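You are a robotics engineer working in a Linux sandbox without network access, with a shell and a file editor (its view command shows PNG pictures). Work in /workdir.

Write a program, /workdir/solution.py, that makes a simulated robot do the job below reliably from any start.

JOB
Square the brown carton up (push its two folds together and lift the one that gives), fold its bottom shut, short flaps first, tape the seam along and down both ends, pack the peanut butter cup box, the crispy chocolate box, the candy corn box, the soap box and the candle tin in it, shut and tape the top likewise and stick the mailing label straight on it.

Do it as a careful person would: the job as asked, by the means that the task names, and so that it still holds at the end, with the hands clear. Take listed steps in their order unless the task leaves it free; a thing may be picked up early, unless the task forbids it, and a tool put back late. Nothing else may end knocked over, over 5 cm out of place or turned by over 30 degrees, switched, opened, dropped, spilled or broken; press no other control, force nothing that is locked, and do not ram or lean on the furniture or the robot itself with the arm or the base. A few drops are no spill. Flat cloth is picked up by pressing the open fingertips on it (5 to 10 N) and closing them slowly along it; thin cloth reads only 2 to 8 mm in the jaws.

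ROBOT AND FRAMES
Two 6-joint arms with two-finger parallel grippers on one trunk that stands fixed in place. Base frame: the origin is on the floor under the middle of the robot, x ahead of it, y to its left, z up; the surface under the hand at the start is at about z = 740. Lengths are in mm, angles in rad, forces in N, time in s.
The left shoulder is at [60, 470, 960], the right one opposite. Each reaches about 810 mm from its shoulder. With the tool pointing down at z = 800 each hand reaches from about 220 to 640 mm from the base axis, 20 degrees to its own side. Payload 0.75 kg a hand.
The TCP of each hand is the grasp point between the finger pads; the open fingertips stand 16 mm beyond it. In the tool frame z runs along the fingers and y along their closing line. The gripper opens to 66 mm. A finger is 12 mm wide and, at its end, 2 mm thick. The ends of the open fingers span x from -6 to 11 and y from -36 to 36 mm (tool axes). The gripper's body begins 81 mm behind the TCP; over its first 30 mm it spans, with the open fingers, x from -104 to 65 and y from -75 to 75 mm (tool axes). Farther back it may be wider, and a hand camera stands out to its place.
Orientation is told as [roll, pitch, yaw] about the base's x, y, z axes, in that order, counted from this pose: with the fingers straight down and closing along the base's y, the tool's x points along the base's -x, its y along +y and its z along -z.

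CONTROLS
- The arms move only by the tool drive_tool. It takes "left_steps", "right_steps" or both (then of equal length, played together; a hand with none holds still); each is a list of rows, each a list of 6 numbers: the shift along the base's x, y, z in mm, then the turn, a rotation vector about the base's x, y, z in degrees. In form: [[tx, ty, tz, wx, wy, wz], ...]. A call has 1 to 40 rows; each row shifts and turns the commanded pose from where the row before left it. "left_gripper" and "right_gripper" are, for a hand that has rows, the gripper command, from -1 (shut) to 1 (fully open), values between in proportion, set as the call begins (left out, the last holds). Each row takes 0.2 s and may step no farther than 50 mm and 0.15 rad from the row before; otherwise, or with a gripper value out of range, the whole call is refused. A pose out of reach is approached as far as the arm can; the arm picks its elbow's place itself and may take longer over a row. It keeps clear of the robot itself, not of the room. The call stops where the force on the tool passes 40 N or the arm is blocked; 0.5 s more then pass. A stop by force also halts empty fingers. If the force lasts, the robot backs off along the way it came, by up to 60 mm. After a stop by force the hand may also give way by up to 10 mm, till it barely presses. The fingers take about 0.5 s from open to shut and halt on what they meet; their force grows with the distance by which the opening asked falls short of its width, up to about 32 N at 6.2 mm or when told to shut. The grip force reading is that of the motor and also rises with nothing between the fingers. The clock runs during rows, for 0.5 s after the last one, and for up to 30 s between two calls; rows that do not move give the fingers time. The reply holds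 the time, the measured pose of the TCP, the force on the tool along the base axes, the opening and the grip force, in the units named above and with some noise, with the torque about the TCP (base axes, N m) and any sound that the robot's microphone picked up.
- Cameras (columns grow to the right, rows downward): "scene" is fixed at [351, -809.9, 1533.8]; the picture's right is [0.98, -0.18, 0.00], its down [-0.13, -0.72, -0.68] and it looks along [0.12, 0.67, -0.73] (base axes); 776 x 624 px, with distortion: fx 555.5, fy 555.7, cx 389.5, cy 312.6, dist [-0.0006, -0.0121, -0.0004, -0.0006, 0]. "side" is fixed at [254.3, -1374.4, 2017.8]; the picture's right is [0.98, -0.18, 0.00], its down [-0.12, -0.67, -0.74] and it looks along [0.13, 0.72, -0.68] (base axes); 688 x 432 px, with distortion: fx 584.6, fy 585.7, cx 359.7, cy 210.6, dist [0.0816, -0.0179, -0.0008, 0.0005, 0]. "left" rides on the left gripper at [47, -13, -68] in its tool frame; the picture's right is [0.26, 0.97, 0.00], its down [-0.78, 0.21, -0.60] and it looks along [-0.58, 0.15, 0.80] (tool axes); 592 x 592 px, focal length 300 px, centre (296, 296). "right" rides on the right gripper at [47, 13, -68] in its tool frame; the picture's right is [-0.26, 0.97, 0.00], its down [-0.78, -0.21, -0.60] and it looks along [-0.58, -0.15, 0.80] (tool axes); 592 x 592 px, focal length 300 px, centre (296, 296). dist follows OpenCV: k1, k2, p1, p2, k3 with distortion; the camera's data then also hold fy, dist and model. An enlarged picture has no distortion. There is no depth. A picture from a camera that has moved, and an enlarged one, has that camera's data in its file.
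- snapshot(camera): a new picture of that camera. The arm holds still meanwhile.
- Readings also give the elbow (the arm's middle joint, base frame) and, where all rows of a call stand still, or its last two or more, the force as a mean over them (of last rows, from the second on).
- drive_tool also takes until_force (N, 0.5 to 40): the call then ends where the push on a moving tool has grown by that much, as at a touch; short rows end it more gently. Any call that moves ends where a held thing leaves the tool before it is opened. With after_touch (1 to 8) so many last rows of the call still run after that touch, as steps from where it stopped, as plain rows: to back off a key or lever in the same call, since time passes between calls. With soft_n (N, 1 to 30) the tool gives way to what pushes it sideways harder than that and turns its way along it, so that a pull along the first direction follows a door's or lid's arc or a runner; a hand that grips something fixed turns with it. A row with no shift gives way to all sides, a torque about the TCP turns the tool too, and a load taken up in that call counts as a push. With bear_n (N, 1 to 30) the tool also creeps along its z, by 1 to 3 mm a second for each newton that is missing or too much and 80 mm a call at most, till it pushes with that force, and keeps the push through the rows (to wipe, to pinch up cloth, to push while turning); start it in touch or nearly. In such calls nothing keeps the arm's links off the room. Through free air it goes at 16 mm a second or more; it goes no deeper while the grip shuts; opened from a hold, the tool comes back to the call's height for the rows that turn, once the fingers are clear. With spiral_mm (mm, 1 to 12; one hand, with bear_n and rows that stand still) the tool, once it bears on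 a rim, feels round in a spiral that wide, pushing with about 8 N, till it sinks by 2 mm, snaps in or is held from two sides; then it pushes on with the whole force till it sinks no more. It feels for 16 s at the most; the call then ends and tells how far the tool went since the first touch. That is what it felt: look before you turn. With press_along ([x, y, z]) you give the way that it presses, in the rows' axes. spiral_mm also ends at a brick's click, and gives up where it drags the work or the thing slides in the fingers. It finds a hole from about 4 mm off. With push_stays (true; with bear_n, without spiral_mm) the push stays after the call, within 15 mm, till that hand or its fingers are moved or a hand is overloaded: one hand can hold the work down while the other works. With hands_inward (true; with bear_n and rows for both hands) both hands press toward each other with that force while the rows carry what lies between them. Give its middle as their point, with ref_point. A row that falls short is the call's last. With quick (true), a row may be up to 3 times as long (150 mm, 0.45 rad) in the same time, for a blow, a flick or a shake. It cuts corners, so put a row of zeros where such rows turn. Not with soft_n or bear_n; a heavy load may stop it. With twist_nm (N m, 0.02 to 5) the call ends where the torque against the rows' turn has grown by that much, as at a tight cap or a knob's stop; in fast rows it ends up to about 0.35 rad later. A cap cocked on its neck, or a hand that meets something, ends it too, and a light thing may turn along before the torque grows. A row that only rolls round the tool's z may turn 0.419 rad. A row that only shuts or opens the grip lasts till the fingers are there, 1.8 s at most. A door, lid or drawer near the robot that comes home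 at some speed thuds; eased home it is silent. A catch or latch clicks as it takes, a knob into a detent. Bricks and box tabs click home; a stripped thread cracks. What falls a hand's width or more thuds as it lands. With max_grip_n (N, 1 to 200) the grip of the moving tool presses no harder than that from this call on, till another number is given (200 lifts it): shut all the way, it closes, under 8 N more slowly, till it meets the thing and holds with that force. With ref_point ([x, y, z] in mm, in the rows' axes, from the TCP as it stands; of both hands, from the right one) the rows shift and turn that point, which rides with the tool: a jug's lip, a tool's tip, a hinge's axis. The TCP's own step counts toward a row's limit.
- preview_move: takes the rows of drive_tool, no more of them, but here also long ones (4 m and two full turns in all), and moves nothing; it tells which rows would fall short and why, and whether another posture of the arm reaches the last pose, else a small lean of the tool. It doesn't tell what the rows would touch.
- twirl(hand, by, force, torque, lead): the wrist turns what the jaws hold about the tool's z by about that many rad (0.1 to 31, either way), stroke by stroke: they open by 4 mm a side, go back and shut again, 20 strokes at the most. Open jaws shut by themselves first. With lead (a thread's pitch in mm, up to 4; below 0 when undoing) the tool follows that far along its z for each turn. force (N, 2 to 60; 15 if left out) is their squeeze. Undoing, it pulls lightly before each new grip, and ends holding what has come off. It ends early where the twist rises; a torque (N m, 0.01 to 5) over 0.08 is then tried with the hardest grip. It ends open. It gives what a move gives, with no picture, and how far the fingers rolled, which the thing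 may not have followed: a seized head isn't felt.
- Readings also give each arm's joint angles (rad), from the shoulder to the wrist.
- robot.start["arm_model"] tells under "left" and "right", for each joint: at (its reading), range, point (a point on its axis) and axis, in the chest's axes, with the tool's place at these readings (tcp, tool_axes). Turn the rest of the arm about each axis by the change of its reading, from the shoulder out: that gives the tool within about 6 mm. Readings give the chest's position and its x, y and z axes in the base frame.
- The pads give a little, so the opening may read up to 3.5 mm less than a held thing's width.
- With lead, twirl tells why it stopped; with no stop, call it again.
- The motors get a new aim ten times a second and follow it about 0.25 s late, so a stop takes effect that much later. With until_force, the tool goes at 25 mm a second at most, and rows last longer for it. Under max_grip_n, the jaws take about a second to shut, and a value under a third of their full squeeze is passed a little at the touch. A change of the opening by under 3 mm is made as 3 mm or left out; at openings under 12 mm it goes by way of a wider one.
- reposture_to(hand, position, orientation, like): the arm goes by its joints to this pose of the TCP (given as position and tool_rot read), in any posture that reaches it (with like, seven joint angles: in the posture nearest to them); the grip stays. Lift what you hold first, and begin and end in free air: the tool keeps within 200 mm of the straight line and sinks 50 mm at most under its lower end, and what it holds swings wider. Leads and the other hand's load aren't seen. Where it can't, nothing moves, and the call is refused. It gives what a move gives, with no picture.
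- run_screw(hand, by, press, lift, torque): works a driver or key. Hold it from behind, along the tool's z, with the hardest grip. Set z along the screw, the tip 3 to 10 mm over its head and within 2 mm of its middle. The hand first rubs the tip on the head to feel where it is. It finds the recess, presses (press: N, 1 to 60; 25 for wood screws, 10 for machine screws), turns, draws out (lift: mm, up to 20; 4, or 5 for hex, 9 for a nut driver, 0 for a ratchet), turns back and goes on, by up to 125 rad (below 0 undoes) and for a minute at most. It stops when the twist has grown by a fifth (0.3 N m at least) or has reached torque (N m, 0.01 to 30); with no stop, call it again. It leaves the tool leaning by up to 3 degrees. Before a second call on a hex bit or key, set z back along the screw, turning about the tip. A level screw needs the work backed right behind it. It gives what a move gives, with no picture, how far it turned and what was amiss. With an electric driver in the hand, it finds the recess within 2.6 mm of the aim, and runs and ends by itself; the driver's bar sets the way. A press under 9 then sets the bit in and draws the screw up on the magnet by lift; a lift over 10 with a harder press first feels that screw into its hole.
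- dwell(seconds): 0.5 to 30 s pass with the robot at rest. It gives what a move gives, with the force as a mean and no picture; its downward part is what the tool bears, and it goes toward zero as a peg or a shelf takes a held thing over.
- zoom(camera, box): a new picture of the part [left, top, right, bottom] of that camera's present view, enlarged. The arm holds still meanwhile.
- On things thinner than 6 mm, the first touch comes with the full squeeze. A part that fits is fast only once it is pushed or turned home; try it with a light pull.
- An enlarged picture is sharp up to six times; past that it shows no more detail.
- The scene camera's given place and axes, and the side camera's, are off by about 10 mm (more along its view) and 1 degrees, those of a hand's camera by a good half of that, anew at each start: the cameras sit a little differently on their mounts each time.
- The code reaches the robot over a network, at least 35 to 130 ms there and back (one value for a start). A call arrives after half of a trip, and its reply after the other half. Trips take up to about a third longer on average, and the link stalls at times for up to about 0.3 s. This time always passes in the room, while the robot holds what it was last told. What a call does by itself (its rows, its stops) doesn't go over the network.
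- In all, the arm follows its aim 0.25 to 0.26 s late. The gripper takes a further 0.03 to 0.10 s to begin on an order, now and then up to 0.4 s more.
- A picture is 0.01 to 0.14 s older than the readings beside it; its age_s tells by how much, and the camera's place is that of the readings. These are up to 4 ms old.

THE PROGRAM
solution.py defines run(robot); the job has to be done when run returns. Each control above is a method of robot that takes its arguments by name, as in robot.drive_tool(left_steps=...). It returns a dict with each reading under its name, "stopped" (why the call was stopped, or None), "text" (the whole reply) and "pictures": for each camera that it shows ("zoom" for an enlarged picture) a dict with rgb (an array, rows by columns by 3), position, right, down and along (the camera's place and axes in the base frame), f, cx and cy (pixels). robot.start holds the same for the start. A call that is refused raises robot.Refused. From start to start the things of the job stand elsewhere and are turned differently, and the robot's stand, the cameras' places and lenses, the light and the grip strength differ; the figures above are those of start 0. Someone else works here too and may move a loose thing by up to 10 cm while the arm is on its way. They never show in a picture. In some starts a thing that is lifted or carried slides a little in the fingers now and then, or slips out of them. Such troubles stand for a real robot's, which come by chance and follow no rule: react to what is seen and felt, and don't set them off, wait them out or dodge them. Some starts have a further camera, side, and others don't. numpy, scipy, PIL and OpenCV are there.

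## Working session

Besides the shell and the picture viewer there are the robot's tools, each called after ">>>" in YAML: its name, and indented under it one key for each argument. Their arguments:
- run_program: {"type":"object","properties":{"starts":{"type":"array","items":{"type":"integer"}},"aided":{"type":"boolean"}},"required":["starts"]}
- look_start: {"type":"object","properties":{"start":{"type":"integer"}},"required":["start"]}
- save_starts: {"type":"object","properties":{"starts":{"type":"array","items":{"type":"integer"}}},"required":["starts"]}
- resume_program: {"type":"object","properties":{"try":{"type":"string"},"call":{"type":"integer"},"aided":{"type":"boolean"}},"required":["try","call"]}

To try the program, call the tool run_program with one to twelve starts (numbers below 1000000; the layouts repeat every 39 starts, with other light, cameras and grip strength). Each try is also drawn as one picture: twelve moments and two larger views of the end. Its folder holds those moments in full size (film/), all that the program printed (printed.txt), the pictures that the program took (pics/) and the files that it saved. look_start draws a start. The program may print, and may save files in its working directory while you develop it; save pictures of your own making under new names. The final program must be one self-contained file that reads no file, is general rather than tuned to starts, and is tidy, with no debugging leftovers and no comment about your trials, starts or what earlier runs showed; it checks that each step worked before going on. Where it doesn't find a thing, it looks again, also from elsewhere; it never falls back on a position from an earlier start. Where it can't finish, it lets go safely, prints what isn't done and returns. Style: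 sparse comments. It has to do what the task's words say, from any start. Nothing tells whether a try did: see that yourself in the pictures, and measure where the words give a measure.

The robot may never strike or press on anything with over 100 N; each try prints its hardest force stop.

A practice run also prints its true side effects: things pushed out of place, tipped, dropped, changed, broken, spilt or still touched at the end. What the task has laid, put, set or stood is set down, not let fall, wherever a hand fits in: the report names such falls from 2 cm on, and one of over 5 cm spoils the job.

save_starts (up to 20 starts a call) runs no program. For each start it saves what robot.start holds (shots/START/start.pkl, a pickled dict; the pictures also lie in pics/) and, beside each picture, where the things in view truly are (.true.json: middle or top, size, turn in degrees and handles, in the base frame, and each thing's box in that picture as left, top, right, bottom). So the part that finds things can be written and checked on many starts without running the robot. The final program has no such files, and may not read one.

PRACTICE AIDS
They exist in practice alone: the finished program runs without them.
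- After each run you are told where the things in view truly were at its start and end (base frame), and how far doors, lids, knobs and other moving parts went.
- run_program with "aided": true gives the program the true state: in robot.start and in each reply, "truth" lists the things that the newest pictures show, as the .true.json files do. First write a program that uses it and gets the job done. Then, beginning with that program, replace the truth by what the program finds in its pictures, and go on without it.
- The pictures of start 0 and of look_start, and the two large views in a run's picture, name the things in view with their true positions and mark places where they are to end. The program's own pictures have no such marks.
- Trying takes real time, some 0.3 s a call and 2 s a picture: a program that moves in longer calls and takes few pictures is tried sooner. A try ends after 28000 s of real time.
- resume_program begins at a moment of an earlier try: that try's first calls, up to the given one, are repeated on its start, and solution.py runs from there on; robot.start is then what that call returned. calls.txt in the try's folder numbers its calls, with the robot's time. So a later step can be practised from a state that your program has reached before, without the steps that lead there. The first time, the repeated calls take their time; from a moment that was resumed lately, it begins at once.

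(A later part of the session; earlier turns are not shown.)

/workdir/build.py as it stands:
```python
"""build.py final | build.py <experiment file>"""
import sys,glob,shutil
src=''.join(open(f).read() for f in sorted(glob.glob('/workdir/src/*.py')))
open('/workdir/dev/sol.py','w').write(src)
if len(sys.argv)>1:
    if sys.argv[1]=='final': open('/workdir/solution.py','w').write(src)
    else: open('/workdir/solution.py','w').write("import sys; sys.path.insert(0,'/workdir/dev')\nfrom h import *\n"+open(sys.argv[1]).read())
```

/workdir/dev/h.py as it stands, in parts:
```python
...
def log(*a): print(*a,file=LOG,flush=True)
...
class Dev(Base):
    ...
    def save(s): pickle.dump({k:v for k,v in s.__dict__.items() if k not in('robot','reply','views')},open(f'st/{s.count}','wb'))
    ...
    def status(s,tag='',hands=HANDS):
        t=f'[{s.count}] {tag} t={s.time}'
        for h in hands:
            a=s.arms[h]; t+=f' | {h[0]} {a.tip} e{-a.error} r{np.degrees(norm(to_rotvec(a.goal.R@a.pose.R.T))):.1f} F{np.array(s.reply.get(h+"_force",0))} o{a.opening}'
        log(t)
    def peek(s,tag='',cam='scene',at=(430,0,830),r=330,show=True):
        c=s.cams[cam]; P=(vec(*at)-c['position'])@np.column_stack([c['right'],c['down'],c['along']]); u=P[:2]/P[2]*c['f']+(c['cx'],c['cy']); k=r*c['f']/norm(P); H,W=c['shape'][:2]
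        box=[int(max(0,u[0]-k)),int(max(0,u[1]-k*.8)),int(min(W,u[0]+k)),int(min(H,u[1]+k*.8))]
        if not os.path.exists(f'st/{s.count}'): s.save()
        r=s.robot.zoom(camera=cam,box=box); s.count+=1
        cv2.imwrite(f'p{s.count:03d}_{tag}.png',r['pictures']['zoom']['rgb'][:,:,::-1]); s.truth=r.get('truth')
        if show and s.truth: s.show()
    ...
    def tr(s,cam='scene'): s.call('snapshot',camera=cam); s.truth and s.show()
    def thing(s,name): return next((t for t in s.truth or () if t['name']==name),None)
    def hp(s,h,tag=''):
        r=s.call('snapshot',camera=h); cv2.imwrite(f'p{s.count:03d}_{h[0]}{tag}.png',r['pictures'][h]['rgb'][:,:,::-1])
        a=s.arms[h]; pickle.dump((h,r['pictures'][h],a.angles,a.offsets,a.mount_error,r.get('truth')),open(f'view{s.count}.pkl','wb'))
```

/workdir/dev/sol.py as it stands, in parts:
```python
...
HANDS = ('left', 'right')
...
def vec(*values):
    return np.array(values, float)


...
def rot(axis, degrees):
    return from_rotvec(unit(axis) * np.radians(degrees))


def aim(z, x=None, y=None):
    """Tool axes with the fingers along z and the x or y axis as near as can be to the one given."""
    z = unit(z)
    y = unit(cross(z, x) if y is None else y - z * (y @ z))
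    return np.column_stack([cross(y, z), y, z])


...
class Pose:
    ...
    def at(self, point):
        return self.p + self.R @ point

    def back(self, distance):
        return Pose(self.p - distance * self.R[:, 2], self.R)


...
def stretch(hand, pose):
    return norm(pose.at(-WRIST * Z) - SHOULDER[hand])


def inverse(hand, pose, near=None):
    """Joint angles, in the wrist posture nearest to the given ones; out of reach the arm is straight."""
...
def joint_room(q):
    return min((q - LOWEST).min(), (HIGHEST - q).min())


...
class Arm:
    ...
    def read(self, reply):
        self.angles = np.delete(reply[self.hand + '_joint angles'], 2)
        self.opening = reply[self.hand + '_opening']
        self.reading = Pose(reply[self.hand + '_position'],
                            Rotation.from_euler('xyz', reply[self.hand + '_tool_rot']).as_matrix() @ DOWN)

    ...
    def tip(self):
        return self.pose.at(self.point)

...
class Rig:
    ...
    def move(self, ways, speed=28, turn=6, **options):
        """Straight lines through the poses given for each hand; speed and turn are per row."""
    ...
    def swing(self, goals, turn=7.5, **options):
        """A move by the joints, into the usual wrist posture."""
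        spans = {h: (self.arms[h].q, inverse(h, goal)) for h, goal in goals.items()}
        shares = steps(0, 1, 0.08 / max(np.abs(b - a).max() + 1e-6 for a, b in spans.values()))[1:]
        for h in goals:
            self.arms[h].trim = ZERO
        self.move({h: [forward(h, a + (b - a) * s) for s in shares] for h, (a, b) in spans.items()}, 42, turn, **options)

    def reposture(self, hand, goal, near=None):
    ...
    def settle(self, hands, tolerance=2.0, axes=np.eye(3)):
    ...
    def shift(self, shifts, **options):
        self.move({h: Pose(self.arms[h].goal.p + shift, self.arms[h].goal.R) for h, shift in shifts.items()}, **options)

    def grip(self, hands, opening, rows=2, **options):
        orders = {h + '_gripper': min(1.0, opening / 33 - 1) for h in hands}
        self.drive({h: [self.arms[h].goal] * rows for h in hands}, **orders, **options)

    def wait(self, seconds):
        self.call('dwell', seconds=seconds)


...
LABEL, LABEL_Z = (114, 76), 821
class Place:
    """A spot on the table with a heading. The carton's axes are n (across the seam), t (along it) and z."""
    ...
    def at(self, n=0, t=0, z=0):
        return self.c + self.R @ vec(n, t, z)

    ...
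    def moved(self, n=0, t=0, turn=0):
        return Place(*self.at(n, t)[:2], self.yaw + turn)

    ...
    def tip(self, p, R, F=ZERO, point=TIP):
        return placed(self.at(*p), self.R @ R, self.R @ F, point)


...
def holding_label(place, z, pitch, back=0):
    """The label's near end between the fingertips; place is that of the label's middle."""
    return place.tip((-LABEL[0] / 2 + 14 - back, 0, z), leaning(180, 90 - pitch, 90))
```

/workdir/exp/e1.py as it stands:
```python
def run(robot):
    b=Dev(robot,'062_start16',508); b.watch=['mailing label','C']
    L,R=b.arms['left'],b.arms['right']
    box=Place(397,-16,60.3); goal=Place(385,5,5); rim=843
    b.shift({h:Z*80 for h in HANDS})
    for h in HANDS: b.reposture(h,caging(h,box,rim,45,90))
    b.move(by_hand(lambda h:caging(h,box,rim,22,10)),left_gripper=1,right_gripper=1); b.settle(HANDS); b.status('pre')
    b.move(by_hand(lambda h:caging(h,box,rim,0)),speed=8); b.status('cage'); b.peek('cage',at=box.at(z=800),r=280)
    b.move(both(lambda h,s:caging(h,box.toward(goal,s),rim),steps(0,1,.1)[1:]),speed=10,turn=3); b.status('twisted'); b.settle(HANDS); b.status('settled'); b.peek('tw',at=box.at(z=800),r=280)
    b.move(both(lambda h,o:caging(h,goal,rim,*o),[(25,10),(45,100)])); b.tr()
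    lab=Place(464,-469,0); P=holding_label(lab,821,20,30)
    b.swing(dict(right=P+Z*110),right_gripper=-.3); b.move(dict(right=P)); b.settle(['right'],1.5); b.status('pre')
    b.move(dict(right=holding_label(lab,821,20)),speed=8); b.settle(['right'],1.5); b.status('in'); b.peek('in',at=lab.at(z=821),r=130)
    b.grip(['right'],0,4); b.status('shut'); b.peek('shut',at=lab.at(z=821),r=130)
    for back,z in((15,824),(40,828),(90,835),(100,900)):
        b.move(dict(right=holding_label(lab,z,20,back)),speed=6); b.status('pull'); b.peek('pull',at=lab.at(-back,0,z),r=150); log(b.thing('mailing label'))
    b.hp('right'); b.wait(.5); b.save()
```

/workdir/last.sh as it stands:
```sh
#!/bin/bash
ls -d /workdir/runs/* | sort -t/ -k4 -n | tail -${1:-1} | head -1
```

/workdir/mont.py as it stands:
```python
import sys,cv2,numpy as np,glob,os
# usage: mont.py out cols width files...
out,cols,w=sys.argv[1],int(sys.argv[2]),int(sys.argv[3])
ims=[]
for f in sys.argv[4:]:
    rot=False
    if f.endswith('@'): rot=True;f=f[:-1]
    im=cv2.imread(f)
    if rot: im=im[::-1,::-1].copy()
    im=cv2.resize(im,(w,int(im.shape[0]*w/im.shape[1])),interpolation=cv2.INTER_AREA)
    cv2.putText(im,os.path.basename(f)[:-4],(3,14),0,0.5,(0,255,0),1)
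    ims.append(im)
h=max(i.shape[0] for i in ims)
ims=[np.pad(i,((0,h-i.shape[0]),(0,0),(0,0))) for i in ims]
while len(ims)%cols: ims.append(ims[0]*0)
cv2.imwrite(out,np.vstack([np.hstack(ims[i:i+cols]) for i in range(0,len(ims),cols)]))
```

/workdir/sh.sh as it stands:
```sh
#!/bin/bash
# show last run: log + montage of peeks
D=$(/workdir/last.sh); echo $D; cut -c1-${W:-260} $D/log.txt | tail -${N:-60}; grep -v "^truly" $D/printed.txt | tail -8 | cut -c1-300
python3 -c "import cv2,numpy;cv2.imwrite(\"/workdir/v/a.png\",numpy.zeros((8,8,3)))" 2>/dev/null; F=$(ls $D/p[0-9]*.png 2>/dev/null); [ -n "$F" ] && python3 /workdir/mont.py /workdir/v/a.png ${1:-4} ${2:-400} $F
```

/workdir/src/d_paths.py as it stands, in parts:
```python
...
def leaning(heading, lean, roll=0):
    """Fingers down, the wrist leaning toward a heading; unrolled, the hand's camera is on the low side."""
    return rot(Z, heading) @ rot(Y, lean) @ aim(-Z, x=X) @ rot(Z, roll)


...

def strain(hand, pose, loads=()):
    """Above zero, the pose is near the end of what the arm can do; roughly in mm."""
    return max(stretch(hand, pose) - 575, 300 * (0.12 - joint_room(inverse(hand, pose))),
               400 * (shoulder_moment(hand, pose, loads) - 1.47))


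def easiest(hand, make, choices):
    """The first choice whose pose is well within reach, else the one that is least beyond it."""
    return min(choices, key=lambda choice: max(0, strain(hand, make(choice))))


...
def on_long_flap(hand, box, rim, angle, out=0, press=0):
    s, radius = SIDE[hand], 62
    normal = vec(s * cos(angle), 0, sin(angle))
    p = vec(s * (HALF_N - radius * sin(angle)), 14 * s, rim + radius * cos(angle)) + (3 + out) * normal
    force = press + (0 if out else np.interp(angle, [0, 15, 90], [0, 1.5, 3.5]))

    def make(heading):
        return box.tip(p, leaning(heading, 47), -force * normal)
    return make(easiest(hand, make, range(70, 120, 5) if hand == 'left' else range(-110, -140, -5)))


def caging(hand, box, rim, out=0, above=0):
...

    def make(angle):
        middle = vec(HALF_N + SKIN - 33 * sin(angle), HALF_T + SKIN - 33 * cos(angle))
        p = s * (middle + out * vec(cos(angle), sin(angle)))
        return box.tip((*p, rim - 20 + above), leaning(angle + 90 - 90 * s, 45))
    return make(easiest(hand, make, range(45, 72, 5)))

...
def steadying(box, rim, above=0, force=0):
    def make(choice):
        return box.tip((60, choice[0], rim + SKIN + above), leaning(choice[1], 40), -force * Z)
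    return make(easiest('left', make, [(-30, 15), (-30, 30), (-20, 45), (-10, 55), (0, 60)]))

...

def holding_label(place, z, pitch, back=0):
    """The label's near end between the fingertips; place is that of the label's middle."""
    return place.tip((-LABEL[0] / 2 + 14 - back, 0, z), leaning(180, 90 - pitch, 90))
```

```bash
cd /workdir && python3 - <<'E'
import re
p='src/d_paths.py'; s=open(p).read()
s=s.replace('''def strain(hand, pose, loads=()):
    """Above zero, the pose is near the end of what the arm can do; roughly in mm."""
    return max(stretch(hand, pose) - 575, 300 * (0.12 - joint_room(inverse(hand, pose))),
''','''def strain(hand, pose, loads=()):
    """Above zero, the pose is near the end of what the arm can do; roughly in mm."""
    q = inverse(hand, pose)
    return max(stretch(hand, pose) - 575, 200 * (0.15 - joint_room(q)), 100 * (0.3 - q[4]),
''')
s=s.replace('''    def make(angle):
        middle''','''    def make(choice):
        angle, lean = choice
        middle''').replace("leaning(angle + 90 - 90 * s, 45))\n    return make(easiest(hand, make, range(45, 72, 5)))","leaning(angle + 90 - 90 * s, lean))\n    return make(easiest(hand, make, [(45, 15), (50, 22), (55, 29), (60, 36), (65, 43), (68, 50)]))")
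s=s.replace("range(-110, -140, -5)","range(-150, -180, -5)").replace("14 * s, rim","18 * s, rim")
open(p,'w').write(s)
p='exp/e1.py'; s=open(p).read()
s=s.replace("b.swing(dict(right=P+Z*110),right_gripper=-.3); b.move(dict(right=P));","b.reposture('right',P+Z*110,vec(0,0,2,0,-1,1.5)); b.move(dict(right=P),right_gripper=-.3);")
open(p,'w').write(s)
E
python3 build.py exp/e1.py && python3 dev/mock2.py -v
```

```text
  call 509  left step 0.12 margin 0.05 w 266 M 0.57 q [1.02, -0.08, 2.43, 2.9, 0.43, -0.07] right step 0.09 margin 0.15 w 582 M 1.27 q [0.33, 0.92, 0.77, 1.15, 1.63, 1.14]
  call 512  left step 0.08 margin 0.87 w 416 M 0.89 q [0.87, 0.36, 1.83, 0.19, 0.7, -0.56] right step 0.07 margin 0.61 w 509 M 1.10 q [0.61, 0.62, 1.39, 0.25, 1.07, -1.35]
  call 513  left step 0.02 margin 0.79 w 434 M 0.95 q [0.89, 0.43, 1.74, 0.17, 0.72, -0.53] right step 0.03 margin 0.57 w 510 M 1.12 q [0.65, 0.65, 1.34, 0.25, 1.06, -1.31]
  call 515  left step 0.09 margin 0.50 w 530 M 1.16 q [0.65, 0.72, 1.21, 0.29, 1.22, -1.72] right step 0.09 margin 0.57 w 500 M 0.90 q [0.97, 0.36, 1.85, -0.08, 0.65, 0.13]
  call 517  left step 0.07 margin 0.50 w 557 M 1.14 q [0.57, 0.61, 1.01, 0.27, 1.51, -1.72] right step 0.10 margin 0.87 w 403 M 0.73 q [0.97, 0.06, 1.89, -0.07, 0.91, 0.12]
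  call 520  right step 0.22 margin 0.19 w 145 M 0.56 q [-0.01, 0.55, 2.86, -0.06, -1.49, 1.59]
  call 521  right step 0.05 margin 0.25 w 173 M 0.60 q [-0.01, 0.5, 2.76, -0.06, -1.35, 1.59]
  call 523  right step 0.00 margin 0.35 w 173 M 0.60 q [-0.01, 0.5, 2.76, -0.06, -1.35, 1.59]
  call 525  right step 0.03 margin 0.28 w 164 M 0.57 q [-0.01, 0.5, 2.83, -0.06, -1.41, 1.59]
  call 527  right step 0.02 margin 0.20 w 149 M 0.54 q [-0.01, 0.52, 2.91, -0.06, -1.5, 1.59]
  call 529  right step 0.04 margin 0.04 w 124 M 0.49 q [-0.04, 0.66, 3.07, -0.09, -1.79, 1.57]
  call 531  right step 0.10 margin -0.03 w 78 M 0.19 q [-0.04, -0.24, 3.14, -0.1, -0.97, 1.61]
mock ok 24
```

```bash
cd /workdir && python3 - <<'E'
p='exp/e1.py'; s=open(p).read()
i=s.index("    lab=Place")
s=s[:i]+'''    lab=Place(464,-469,0); P=holding_label(lab,821,45).back(35)
    b.reposture('right',P+Z*90,vec(0,0,2,0,-1,1.5)); b.move(dict(right=P),right_gripper=.1); b.settle(['right'],1.5); b.status('pre')
    b.move(dict(right=holding_label(lab,821,45)),speed=8); b.settle(['right'],1.5); b.status('in'); b.peek('in',at=lab.at(z=821),r=130)
    b.grip(['right'],0,4); b.status('shut'); b.peek('shut',at=lab.at(z=821),r=130)
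    for back,z in((-5,836),(-12,856),(-22,885),(-25,940)):
        b.move(dict(right=holding_label(lab,z,45,back)),speed=6); b.status('pull'); b.peek('pull',at=lab.at(-back,0,z),r=150); log(b.thing('mailing label'))
    b.hp('right'); b.wait(.5); b.save()
'''
open(p,'w').write(s)
E
python3 build.py exp/e1.py && python3 dev/mock2.py
```

```text
  call 509  left step 0.12 margin 0.05 w 266 M 0.57 q [1.02, -0.08, 2.43, 2.9, 0.43, -0.07] right step 0.09 margin 0.15 w 582 M 1.27 q [0.33, 0.92, 0.77, 1.15, 1.63, 1.14]
  call 520  right step 0.41 margin 0.39 w 211 M 0.43 q [-0.01, -0.06, 2.71, -0.08, -0.29, 1.62]
  call 531  right step 1.55 margin 0.61 w 272 M 0.46 q [-0.0, -0.25, 2.41, 0.01, 0.18, 1.54]
mock ok 23
```

```bash
cd /workdir && python3 - <<'E'
p='src/d_paths.py'; s=open(p).read()
i=s.index("def holding_label")
s=s[:i]+'''def holding_label(place, z, back=0, pitch=30):
    """The label's near end between the fingertips; place is that of the label's middle."""
    R = rot(Y, pitch) @ rot(Z, -40) @ aim(X, x=Y)
    return place.tip((-LABEL[0] / 2 + 14 - back, 0, z), R)
'''
open(p,'w').write(s)
p='exp/e1.py'; s=open(p).read()
i=s.index("    lab=Place")
s=s[:i]+'''    lab=Place(464,-469,0); P=holding_label(lab,826,35)
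    b.swing(dict(right=P+Z*110)); b.move(dict(right=P),right_gripper=-.1); b.settle(['right'],1.5); b.status('pre')
    b.move(dict(right=holding_label(lab,821)),speed=8); b.settle(['right'],1.5); b.status('in'); b.peek('in',at=lab.at(z=821),r=130)
    b.grip(['right'],0,4); b.status('shut'); b.peek('shut',at=lab.at(z=821),r=130)
    for back,z in((-3,836),(-8,856),(-15,885),(-15,940)):
        b.move(dict(right=holding_label(lab,z,back)),speed=6); b.status('pull'); b.peek('pull',at=lab.at(-back,0,z),r=150); log(b.thing('mailing label'))
    b.hp('right'); b.wait(.5); b.save()
'''
open(p,'w').write(s)
E
python3 build.py exp/e1.py && python3 dev/mock2.py -v | tail -9
```

```text
  call 519  right step 0.08 margin 0.46 w 394 M 0.45 q [0.66, -0.05, 2.55, -1.5, 1.18, -2.59]
  call 520  right step 0.14 margin 0.46 w 234 M 0.60 q [0.66, 0.43, 2.55, -1.71, 1.17, -2.06]
  call 521  right step 0.02 margin 0.56 w 263 M 0.67 q [0.57, 0.48, 2.44, -1.76, 1.14, -2.13]
  call 523  right step 0.00 margin 0.67 w 263 M 0.67 q [0.57, 0.48, 2.44, -1.76, 1.14, -2.13]
  call 525  right step 0.03 margin 0.67 w 263 M 0.66 q [0.57, 0.4, 2.44, -1.73, 1.13, -2.2]
  call 527  right step 0.02 margin 0.67 w 265 M 0.65 q [0.56, 0.33, 2.43, -1.7, 1.12, -2.28]
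  call 529  right step 0.03 margin 0.64 w 271 M 0.63 q [0.54, 0.23, 2.41, -1.66, 1.11, -2.42]
  call 531  right step 0.02 margin 0.39 w 279 M 0.56 q [0.54, 0.04, 2.38, -1.55, 1.11, -2.66]
mock ok 30
```

>>> resume_program:
  try: "062_start16"
  call: 508
  aided: true

```text
start 16: the program ran to its end; ended at 1011 s after 30 calls; force stops 0; side effects: parcel label is still touched; picture: runs/064_start16/film.png
truly, at the start (base frame, mm): brown carton middle [439.0, 75.0, 742.0], turned -90.0 degrees; peanut butter cup box middle [611.0, 437.0, 760.0], turned -6.0 degrees; brown carton inside top [394.0, 75.0, 828.0], turned -90.0 degrees; crispy chocolate box middle [601.0, 345.0, 759.0], turned -4.0 degrees; candy corn box middle [477.0, 452.0, 761.0], turned -9.0 degrees; soap box middle [472.0, 359.0, 761.0], turned -6.0 degrees; candle tin middle [384.0, 408.0, 764.0], turned -96.0 degrees; mailing label middle [464.0, -469.0, 821.0], turned -90.0 degrees; brown carton back bottom flap middle [345.0, -95.0, 752.0], turned to 0.0 degrees (shut 90.0, open 0.0); brown carton front bottom flap middle [345.0, 75.0, 742.0], turned to 0.0 degrees (shut 90.0, open 0.0); brown carton left bottom flap middle [349.0, 110.0, 749.0], turned to 0.0 degrees (shut 90.0, open 0.0); brown carton back wall middle [439.0, -95.0, 752.0], turned to 178.0 degrees (shut 90.0, open 0.0); brown carton right bottom flap middle [349.0, -130.0, 745.0], turned to -0.0 degrees (shut 90.0, open 0.0); brown carton left wall middle [439.0, 110.0, 749.0], turned to 2.0 degrees (shut 90.0, open 0.0); brown carton right wall middle [439.0, -130.0, 745.0], turned to 2.0 degrees (shut 90.0, open 0.0); brown carton back top flap middle [533.0, -95.0, 752.0], turned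 to 0.0 degrees (shut 90.0, open 0.0)
truly, at the end (base frame, mm): brown carton middle [296.0, -3.0, 792.0], turned 92.0 degrees; mailing label middle [467.0, -469.0, 908.0], turned -90.0 degrees; brown carton right top flap middle [380.0, 82.0, 839.0], turned to 89.8 degrees (shut 90.0, open 0.0); brown carton back top flap middle [426.0, 9.0, 843.0], turned to 90.1 degrees (shut 90.0, open 0.0); brown carton right wall middle [377.0, 125.0, 792.0], turned to 87.8 degrees (shut 90.0, open 0.0); label feeder middle [491.0, -469.0, 783.0], turned -90.0 degrees; brown carton back wall middle [469.0, 11.0, 792.0], turned to 92.2 degrees (shut 90.0, open 0.0); brown carton front top flap middle [339.0, -1.0, 843.0], turned to 89.9 degrees (shut 90.0, open 0.0); tool board middle [460.0, -395.0, 743.0], turned -90.0 degrees; black tape gun middle [464.0, -331.0, 775.0], turned -2.0 degrees; brown carton left top flap middle [384.0, -75.0, 839.0], turned to 89.9 degrees (shut 90.0, open 0.0); brown carton left wall middle [388.0, -118.0, 792.0], turned to 87.8 degrees (shut 90.0, open 0.0); treat board middle [512.0, 403.0, 743.0], turned -96.0 degrees; carton leaflet middle [829.0, -10.0, 873.0], turned -90.0 degrees
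truly, parts that move: brown carton back bottom flap turns from 90 (shut) to 0 (open) degrees: 0 at the start, 0 to 90 on the way, 90 at the end; brown carton front bottom flap turns from 90 (shut) to 0 (open) degrees: 0 at the start, 0 to 0 on the way, 0 at the end; brown carton left bottom flap turns from 90 (shut) to 0 (open) degrees: 0 at the start, 0 to 0 on the way, 0 at the end; brown carton back wall turns from 90 (shut) to 0 (open) degrees: 178 at the start, 92.2 to 178 on the way, 92.2 at the end; brown carton right bottom flap turns from 90 (shut) to 0 (open) degrees: -0 at the start, -0 to -0 on the way, -0 at the end; brown carton left wall turns from 90 (shut) to 0 (open) degrees: 2 at the start, 2 to 87.8 on the way, 87.8 at the end; brown carton right wall turns from 90 (shut) to 0 (open) degrees: 2 at the start, 2 to 87.8 on the way, 87.8 at the end; brown carton back top flap turns from 90 (shut) to 0 (open) degrees: 0 at the start, 0 to 90.3 on the way, 90.1 at the end
```

```bash
cd /workdir && W=210 ./sh.sh 3 520
```

```text
/workdir/runs/064_start16
[512] pre t=977.2 | l [336.1 113.  832.7] e[-0.4  1.5 -0.3] r0.4 F[-2.9  2.3  1. ] o66.0 | r [ 456.2 -144.1  831.8] e[-1.4 -0.6 -1.2] r0.3 F[0.5 1.1 2.5] o66.0
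[513] cage t=978.6 | l [341.8  94.4 822.6] e[-0.5  4.1 -0.4] r0.6 F[-6.3  9.1  5.7] o66.0 | r [ 459.2 -130.7  823.6] e[ 7.5 -8.5  0.6] r1.4 F[-4.2 -5.5  2.9] o66.0
      C [361.0, -96.0, 792.0] y151.0 t90, back B=90, back T=90, back wall=92, front T=90, left T=90, left wall=88, mailing label [464.0, -469.0, 821.0] y-90.0 t0, right T=90, right wall=88
[515] twisted t=983.5 | l [445.6 118.  820.8] e[ 4.4  7.5 -2.2] r0.8 F[-4.7  4.5  0.4] o66.0 | r [ 334.3 -108.   821. ] e[ 5.5 -7.6 -2. ] r1.1 F[ 3.9  2.  -0.3] o66.0
[518] settled t=986.2 | l [448.9 119.3 823.4] e[7.7 8.8 0.4] r1.6 F[ 0.1 10.2 -6.2] o66.0 | r [ 330.1 -104.3  821.5] e[ 1.3 -3.9 -1.5] r3.5 F[ -3.9 -14.7   1.8] o66.0
      C [303.0, -7.0, 793.0] y97.0 t90, back B=90, back T=90, back wall=92, front T=90, left T=90, left wall=88, mailing label [464.0, -469.0, 821.0] y-90.0 t0, right T=90, right wall=88
      C [296.0, -3.0, 792.0] y92.0 t90, back B=90, back T=90, back wall=92, front T=90, left T=90, left wall=88, mailing label [464.0, -469.0, 821.0] y-90.0 t0, right T=90, right wall=88
[523] pre t=997.5 | l [460.6 129.1 928.6] e[ -9.5 -15.8   5.6] r0.3 F[ 1.3 -0.4 -0.6] o66.0 | r [ 385.4 -470.3  825.9] e[-0.6 -1.3 -0.1] r0.3 F[-1.  -0.9  2.6] o30.0
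[525] in t=1000.0 | l [460.9 129.1 929.3] e[ -9.2 -15.8   6.3] r0.4 F[ 2.5 -1.4 -1.1] o66.0 | r [ 421.7 -468.7  820.1] e[ 0.7  0.3 -0.9] r0.5 F[-1.2 -1.2 -3.1] o30.0
      C [296.0, -3.0, 792.0] y92.0 t90, back T=90, back wall=92, front T=90, left T=90, left wall=88, mailing label [464.0, -469.0, 821.0] y-90.0 t0, right T=90, right wall=88
[527] shut t=1001.8 | l [460.6 129.4 929.3] e[ -9.5 -15.6   6.3] r0.3 F[ 2.1 -0.1 -1.6] o66.0 | r [ 424.7 -468.7  831. ] e[ 3.7  0.3 10. ] r2.9 F[-8.2  0.8 15.1] o0.5
      C [296.0, -3.0, 792.0] y92.0 t90, back T=90, back wall=92, front T=90, left T=90, left wall=88, mailing label [466.0, -469.0, 829.0] y-90.0 t0, right T=90, right wall=88
[529] pull t=1003.3 | l [460.6 129.4 929.3] e[ -9.5 -15.6   6.3] r0.3 F[ 2.1 -0.5 -0.9] o66.0 | r [ 425.8 -468.3  836.1] e[1.8 0.7 0.1] r0.4 F[-0.2  0.4 -2.5] o0.0
      C [296.0, -3.0, 792.0] y92.0 t90, back T=90, back wall=92, front T=90, left T=90, left wall=88, mailing label [467.0, -469.0, 831.0] y-90.0 t2, right T=90, right wall=88
{'name': 'mailing label', 'centre': [467.0, -469.0, 831.0], 'size': [76.0, 114.0, 0.0], 'yaw': -90.0, 'tilt': 2, 'foot_top_z': [821.0, 842.0]}
[531] pull t=1004.9 | l [460.6 129.3 930.4] e[ -9.5 -15.6   7.4] r0.4 F[ 1.  -0.5 -1.3] o66.0 | r [ 429.4 -469.6  855.4] e[ 0.4 -0.6 -0.6] r0.1 F[-0.2 -0.2 -3.1] o0.0
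      C [296.0, -3.0, 792.0] y92.0 t90, back T=90, back wall=92, front T=90, left T=90, left wall=88, mailing label [469.0, -470.0, 841.0] y-90.0 t20, right T=90, right wall=88
{'name': 'mailing label', 'centre': [469.0, -470.0, 841.0], 'size': [76.0, 114.0, 0.0], 'yaw': -90.0, 'tilt': 20, 'foot_top_z': [821.0, 861.0]}
[533] pull t=1006.7 | l [461.  129.1 931. ] e[ -9.1 -15.9   8. ] r0.5 F[ 2.3 -0.8 -0.2] o66.0 | r [ 435.7 -468.5  884.2] e[-0.3  0.5 -0.8] r0.5 F[ 0.1  0.4 -2.6] o0.0
      C [296.0, -3.0, 792.0] y92.0 t90, back T=90, back wall=92, front T=90, left T=90, left wall=88, mailing label [468.0, -468.0, 856.0] y-90.0 t41, right T=90, right wall=88
{'name': 'mailing label', 'centre': [468.0, -468.0, 856.0], 'size': [76.0, 114.0, 0.0], 'yaw': -90.0, 'tilt': 41, 'foot_top_z': [821.0, 891.0]}
[535] pull t=1009.6 | l [461.7 129.8 932. ] e[ -8.4 -15.1   9. ] r0.7 F[ 1.7 -2.  -0.9] o66.0 | r [ 436.3 -468.9  938.3] e[ 0.3  0.1 -1.7] r0.6 F[-1.1  0.3 -2. ] o0.0
      C [296.0, -3.0, 792.0] y92.0 t90, back T=90, back wall=92, front T=90, left T=90, left wall=88, mailing label [467.0, -469.0, 908.0] y-90.0 t43, right T=90, right wall=88
{'name': 'mailing label', 'centre': [467.0, -469.0, 908.0], 'size': [76.0, 114.0, 0.0], 'yaw': -90.0, 'tilt': 43, 'foot_top_z': [872.0, 944.0]}
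```

View /workdir/v/a.png

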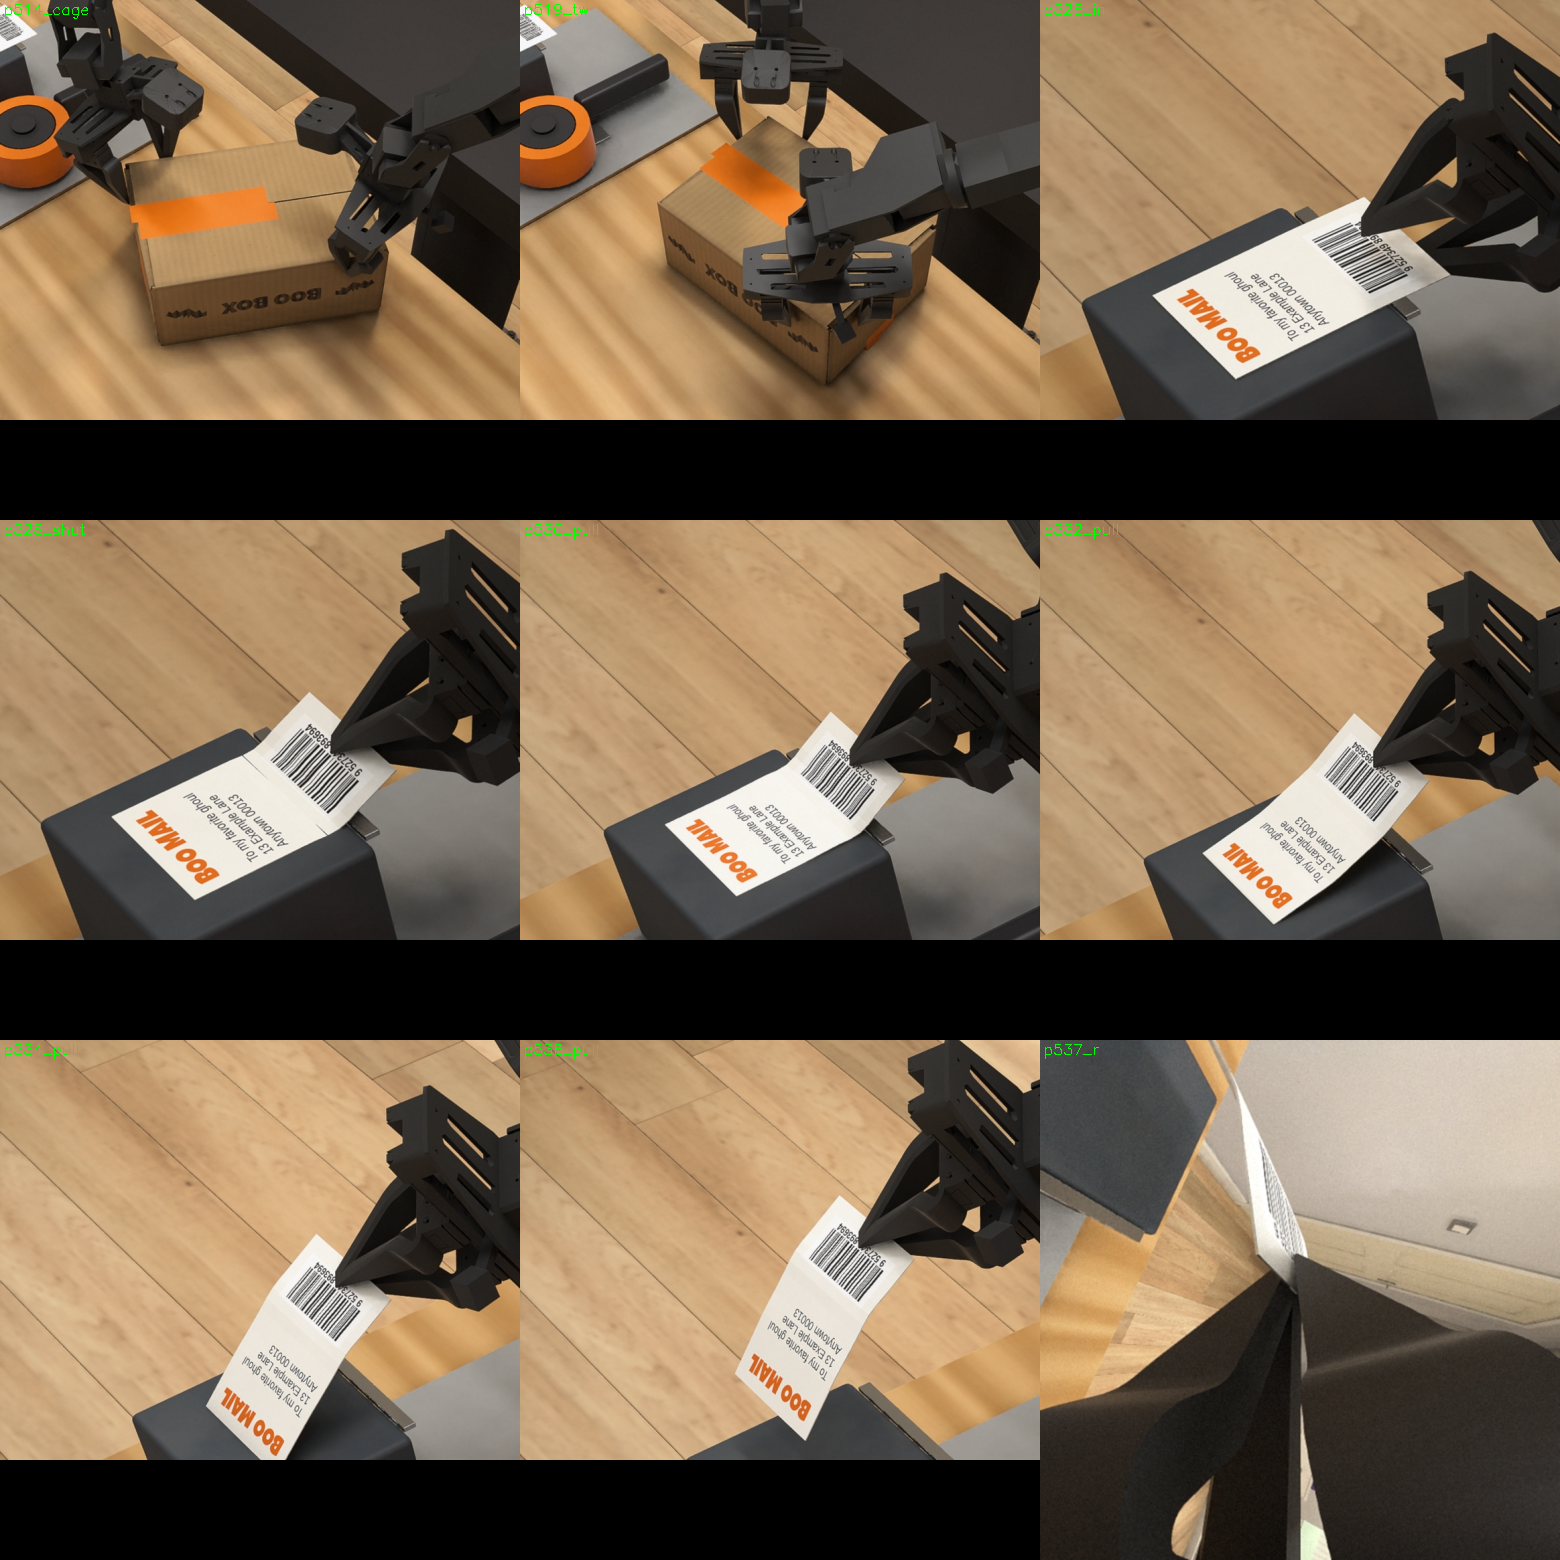

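```bash
cd /workdir
python3 - <<'E'
p='src/d_paths.py'; s=open(p).read()
s=s.replace("middle + out * vec","middle + (out + 6) * vec")
i=s.index("def holding_label")
s=s[:i]+'''def holding_label(place, z, back=0, rise=0):
    """The label's near third between the fingertips, bent up by 30 degrees; place and z are those of the flat label."""
    return place.tip((-40 - back, 0, z + 12 + rise), rot(Y, 30) @ rot(Z, -40) @ aim(X, x=Y))


def patting(place, z, along, above=0, force=0):
    return place.tip((along, 0, z + above), leaning(0, 30), -force * Z)
'''
open(p,'w').write(s)
E
cat > exp/e1.py <<'E'
def run(robot):
    b=Dev(robot,'062_start16',508); b.watch=['mailing label']
    L,R=b.arms['left'],b.arms['right']
    box=Place(397,-16,60.3); top=845; lab=Place(464,-469,0); spot=box.moved(-45,0,90)
    b.shift({h:Z*80 for h in HANDS})
    b.reposture('left',patting(spot,top,90,110)); P=holding_label(lab,821,35); b.reposture('right',P+Z*100)
    b.move(dict(right=P),right_gripper=.55); b.settle(['right'],1.5)
    b.move(dict(right=holding_label(lab,821,0,-2)),speed=8); b.settle(['right'],1.5); b.status('in')
    b.grip(['right'],0,4); b.status('shut')
    b.move(dict(right=[holding_label(lab,821,-5,20),holding_label(lab,821,-14,55),holding_label(lab,821,-14,115)]),speed=10); b.tr()
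    b.swing(dict(right=holding_label(spot,top,-24,95))); b.move(dict(right=holding_label(spot,top,-24,66))); b.settle(['right'],1.5); b.status('over'); b.peek('over',at=spot.at(z=top),r=170); b.hp('left')
    b.move(dict(right=[holding_label(spot,top,-24,55),holding_label(spot,top,-12,35),holding_label(spot,top,-4,18),holding_label(spot,top,0,2)]),speed=5); b.status('laid'); b.peek('laid',at=spot.at(z=top),r=170)
    b.move(dict(left=patting(spot,top,38,15)),left_gripper=.3); b.settle(['left'])
    b.move(dict(left=patting(spot,top,38,0,6)),speed=6); b.move(dict(left=[patting(spot,top,38,12),patting(spot,top,0,12),patting(spot,top,0,0,6)]),speed=8); b.status('pat'); b.peek('pat',at=spot.at(z=top),r=170)
    b.grip(['right'],16,2); b.peek('open',at=spot.at(z=top),r=170)
    b.move(dict(right=[holding_label(spot,top,30,0),holding_label(spot,top,60,10)]),speed=6); b.status('off'); b.peek('off',at=spot.at(z=top),r=170)
    b.move(dict(right=holding_label(spot,top,110,90)))
    b.move(dict(left=[patting(spot,top,0,25),patting(spot,top,-38,25),patting(spot,top,-38,0,6),patting(spot,top,-38,40)]),speed=8); b.move(dict(left=patting(spot,top,60,130)))
    b.peek('end',at=spot.at(z=top),r=170); log(spot,b.thing('mailing label')); b.hp('left'); b.wait(.5); b.save()
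E
python3 build.py exp/e1.py && python3 dev/mock2.py
```

```text
  call 509  left step 0.12 margin 0.05 w 266 M 0.57 q [1.02, -0.08, 2.43, 2.9, 0.43, -0.07] right step 0.09 margin 0.15 w 582 M 1.27 q [0.33, 0.92, 0.77, 1.15, 1.63, 1.14]
mock ok 40
```

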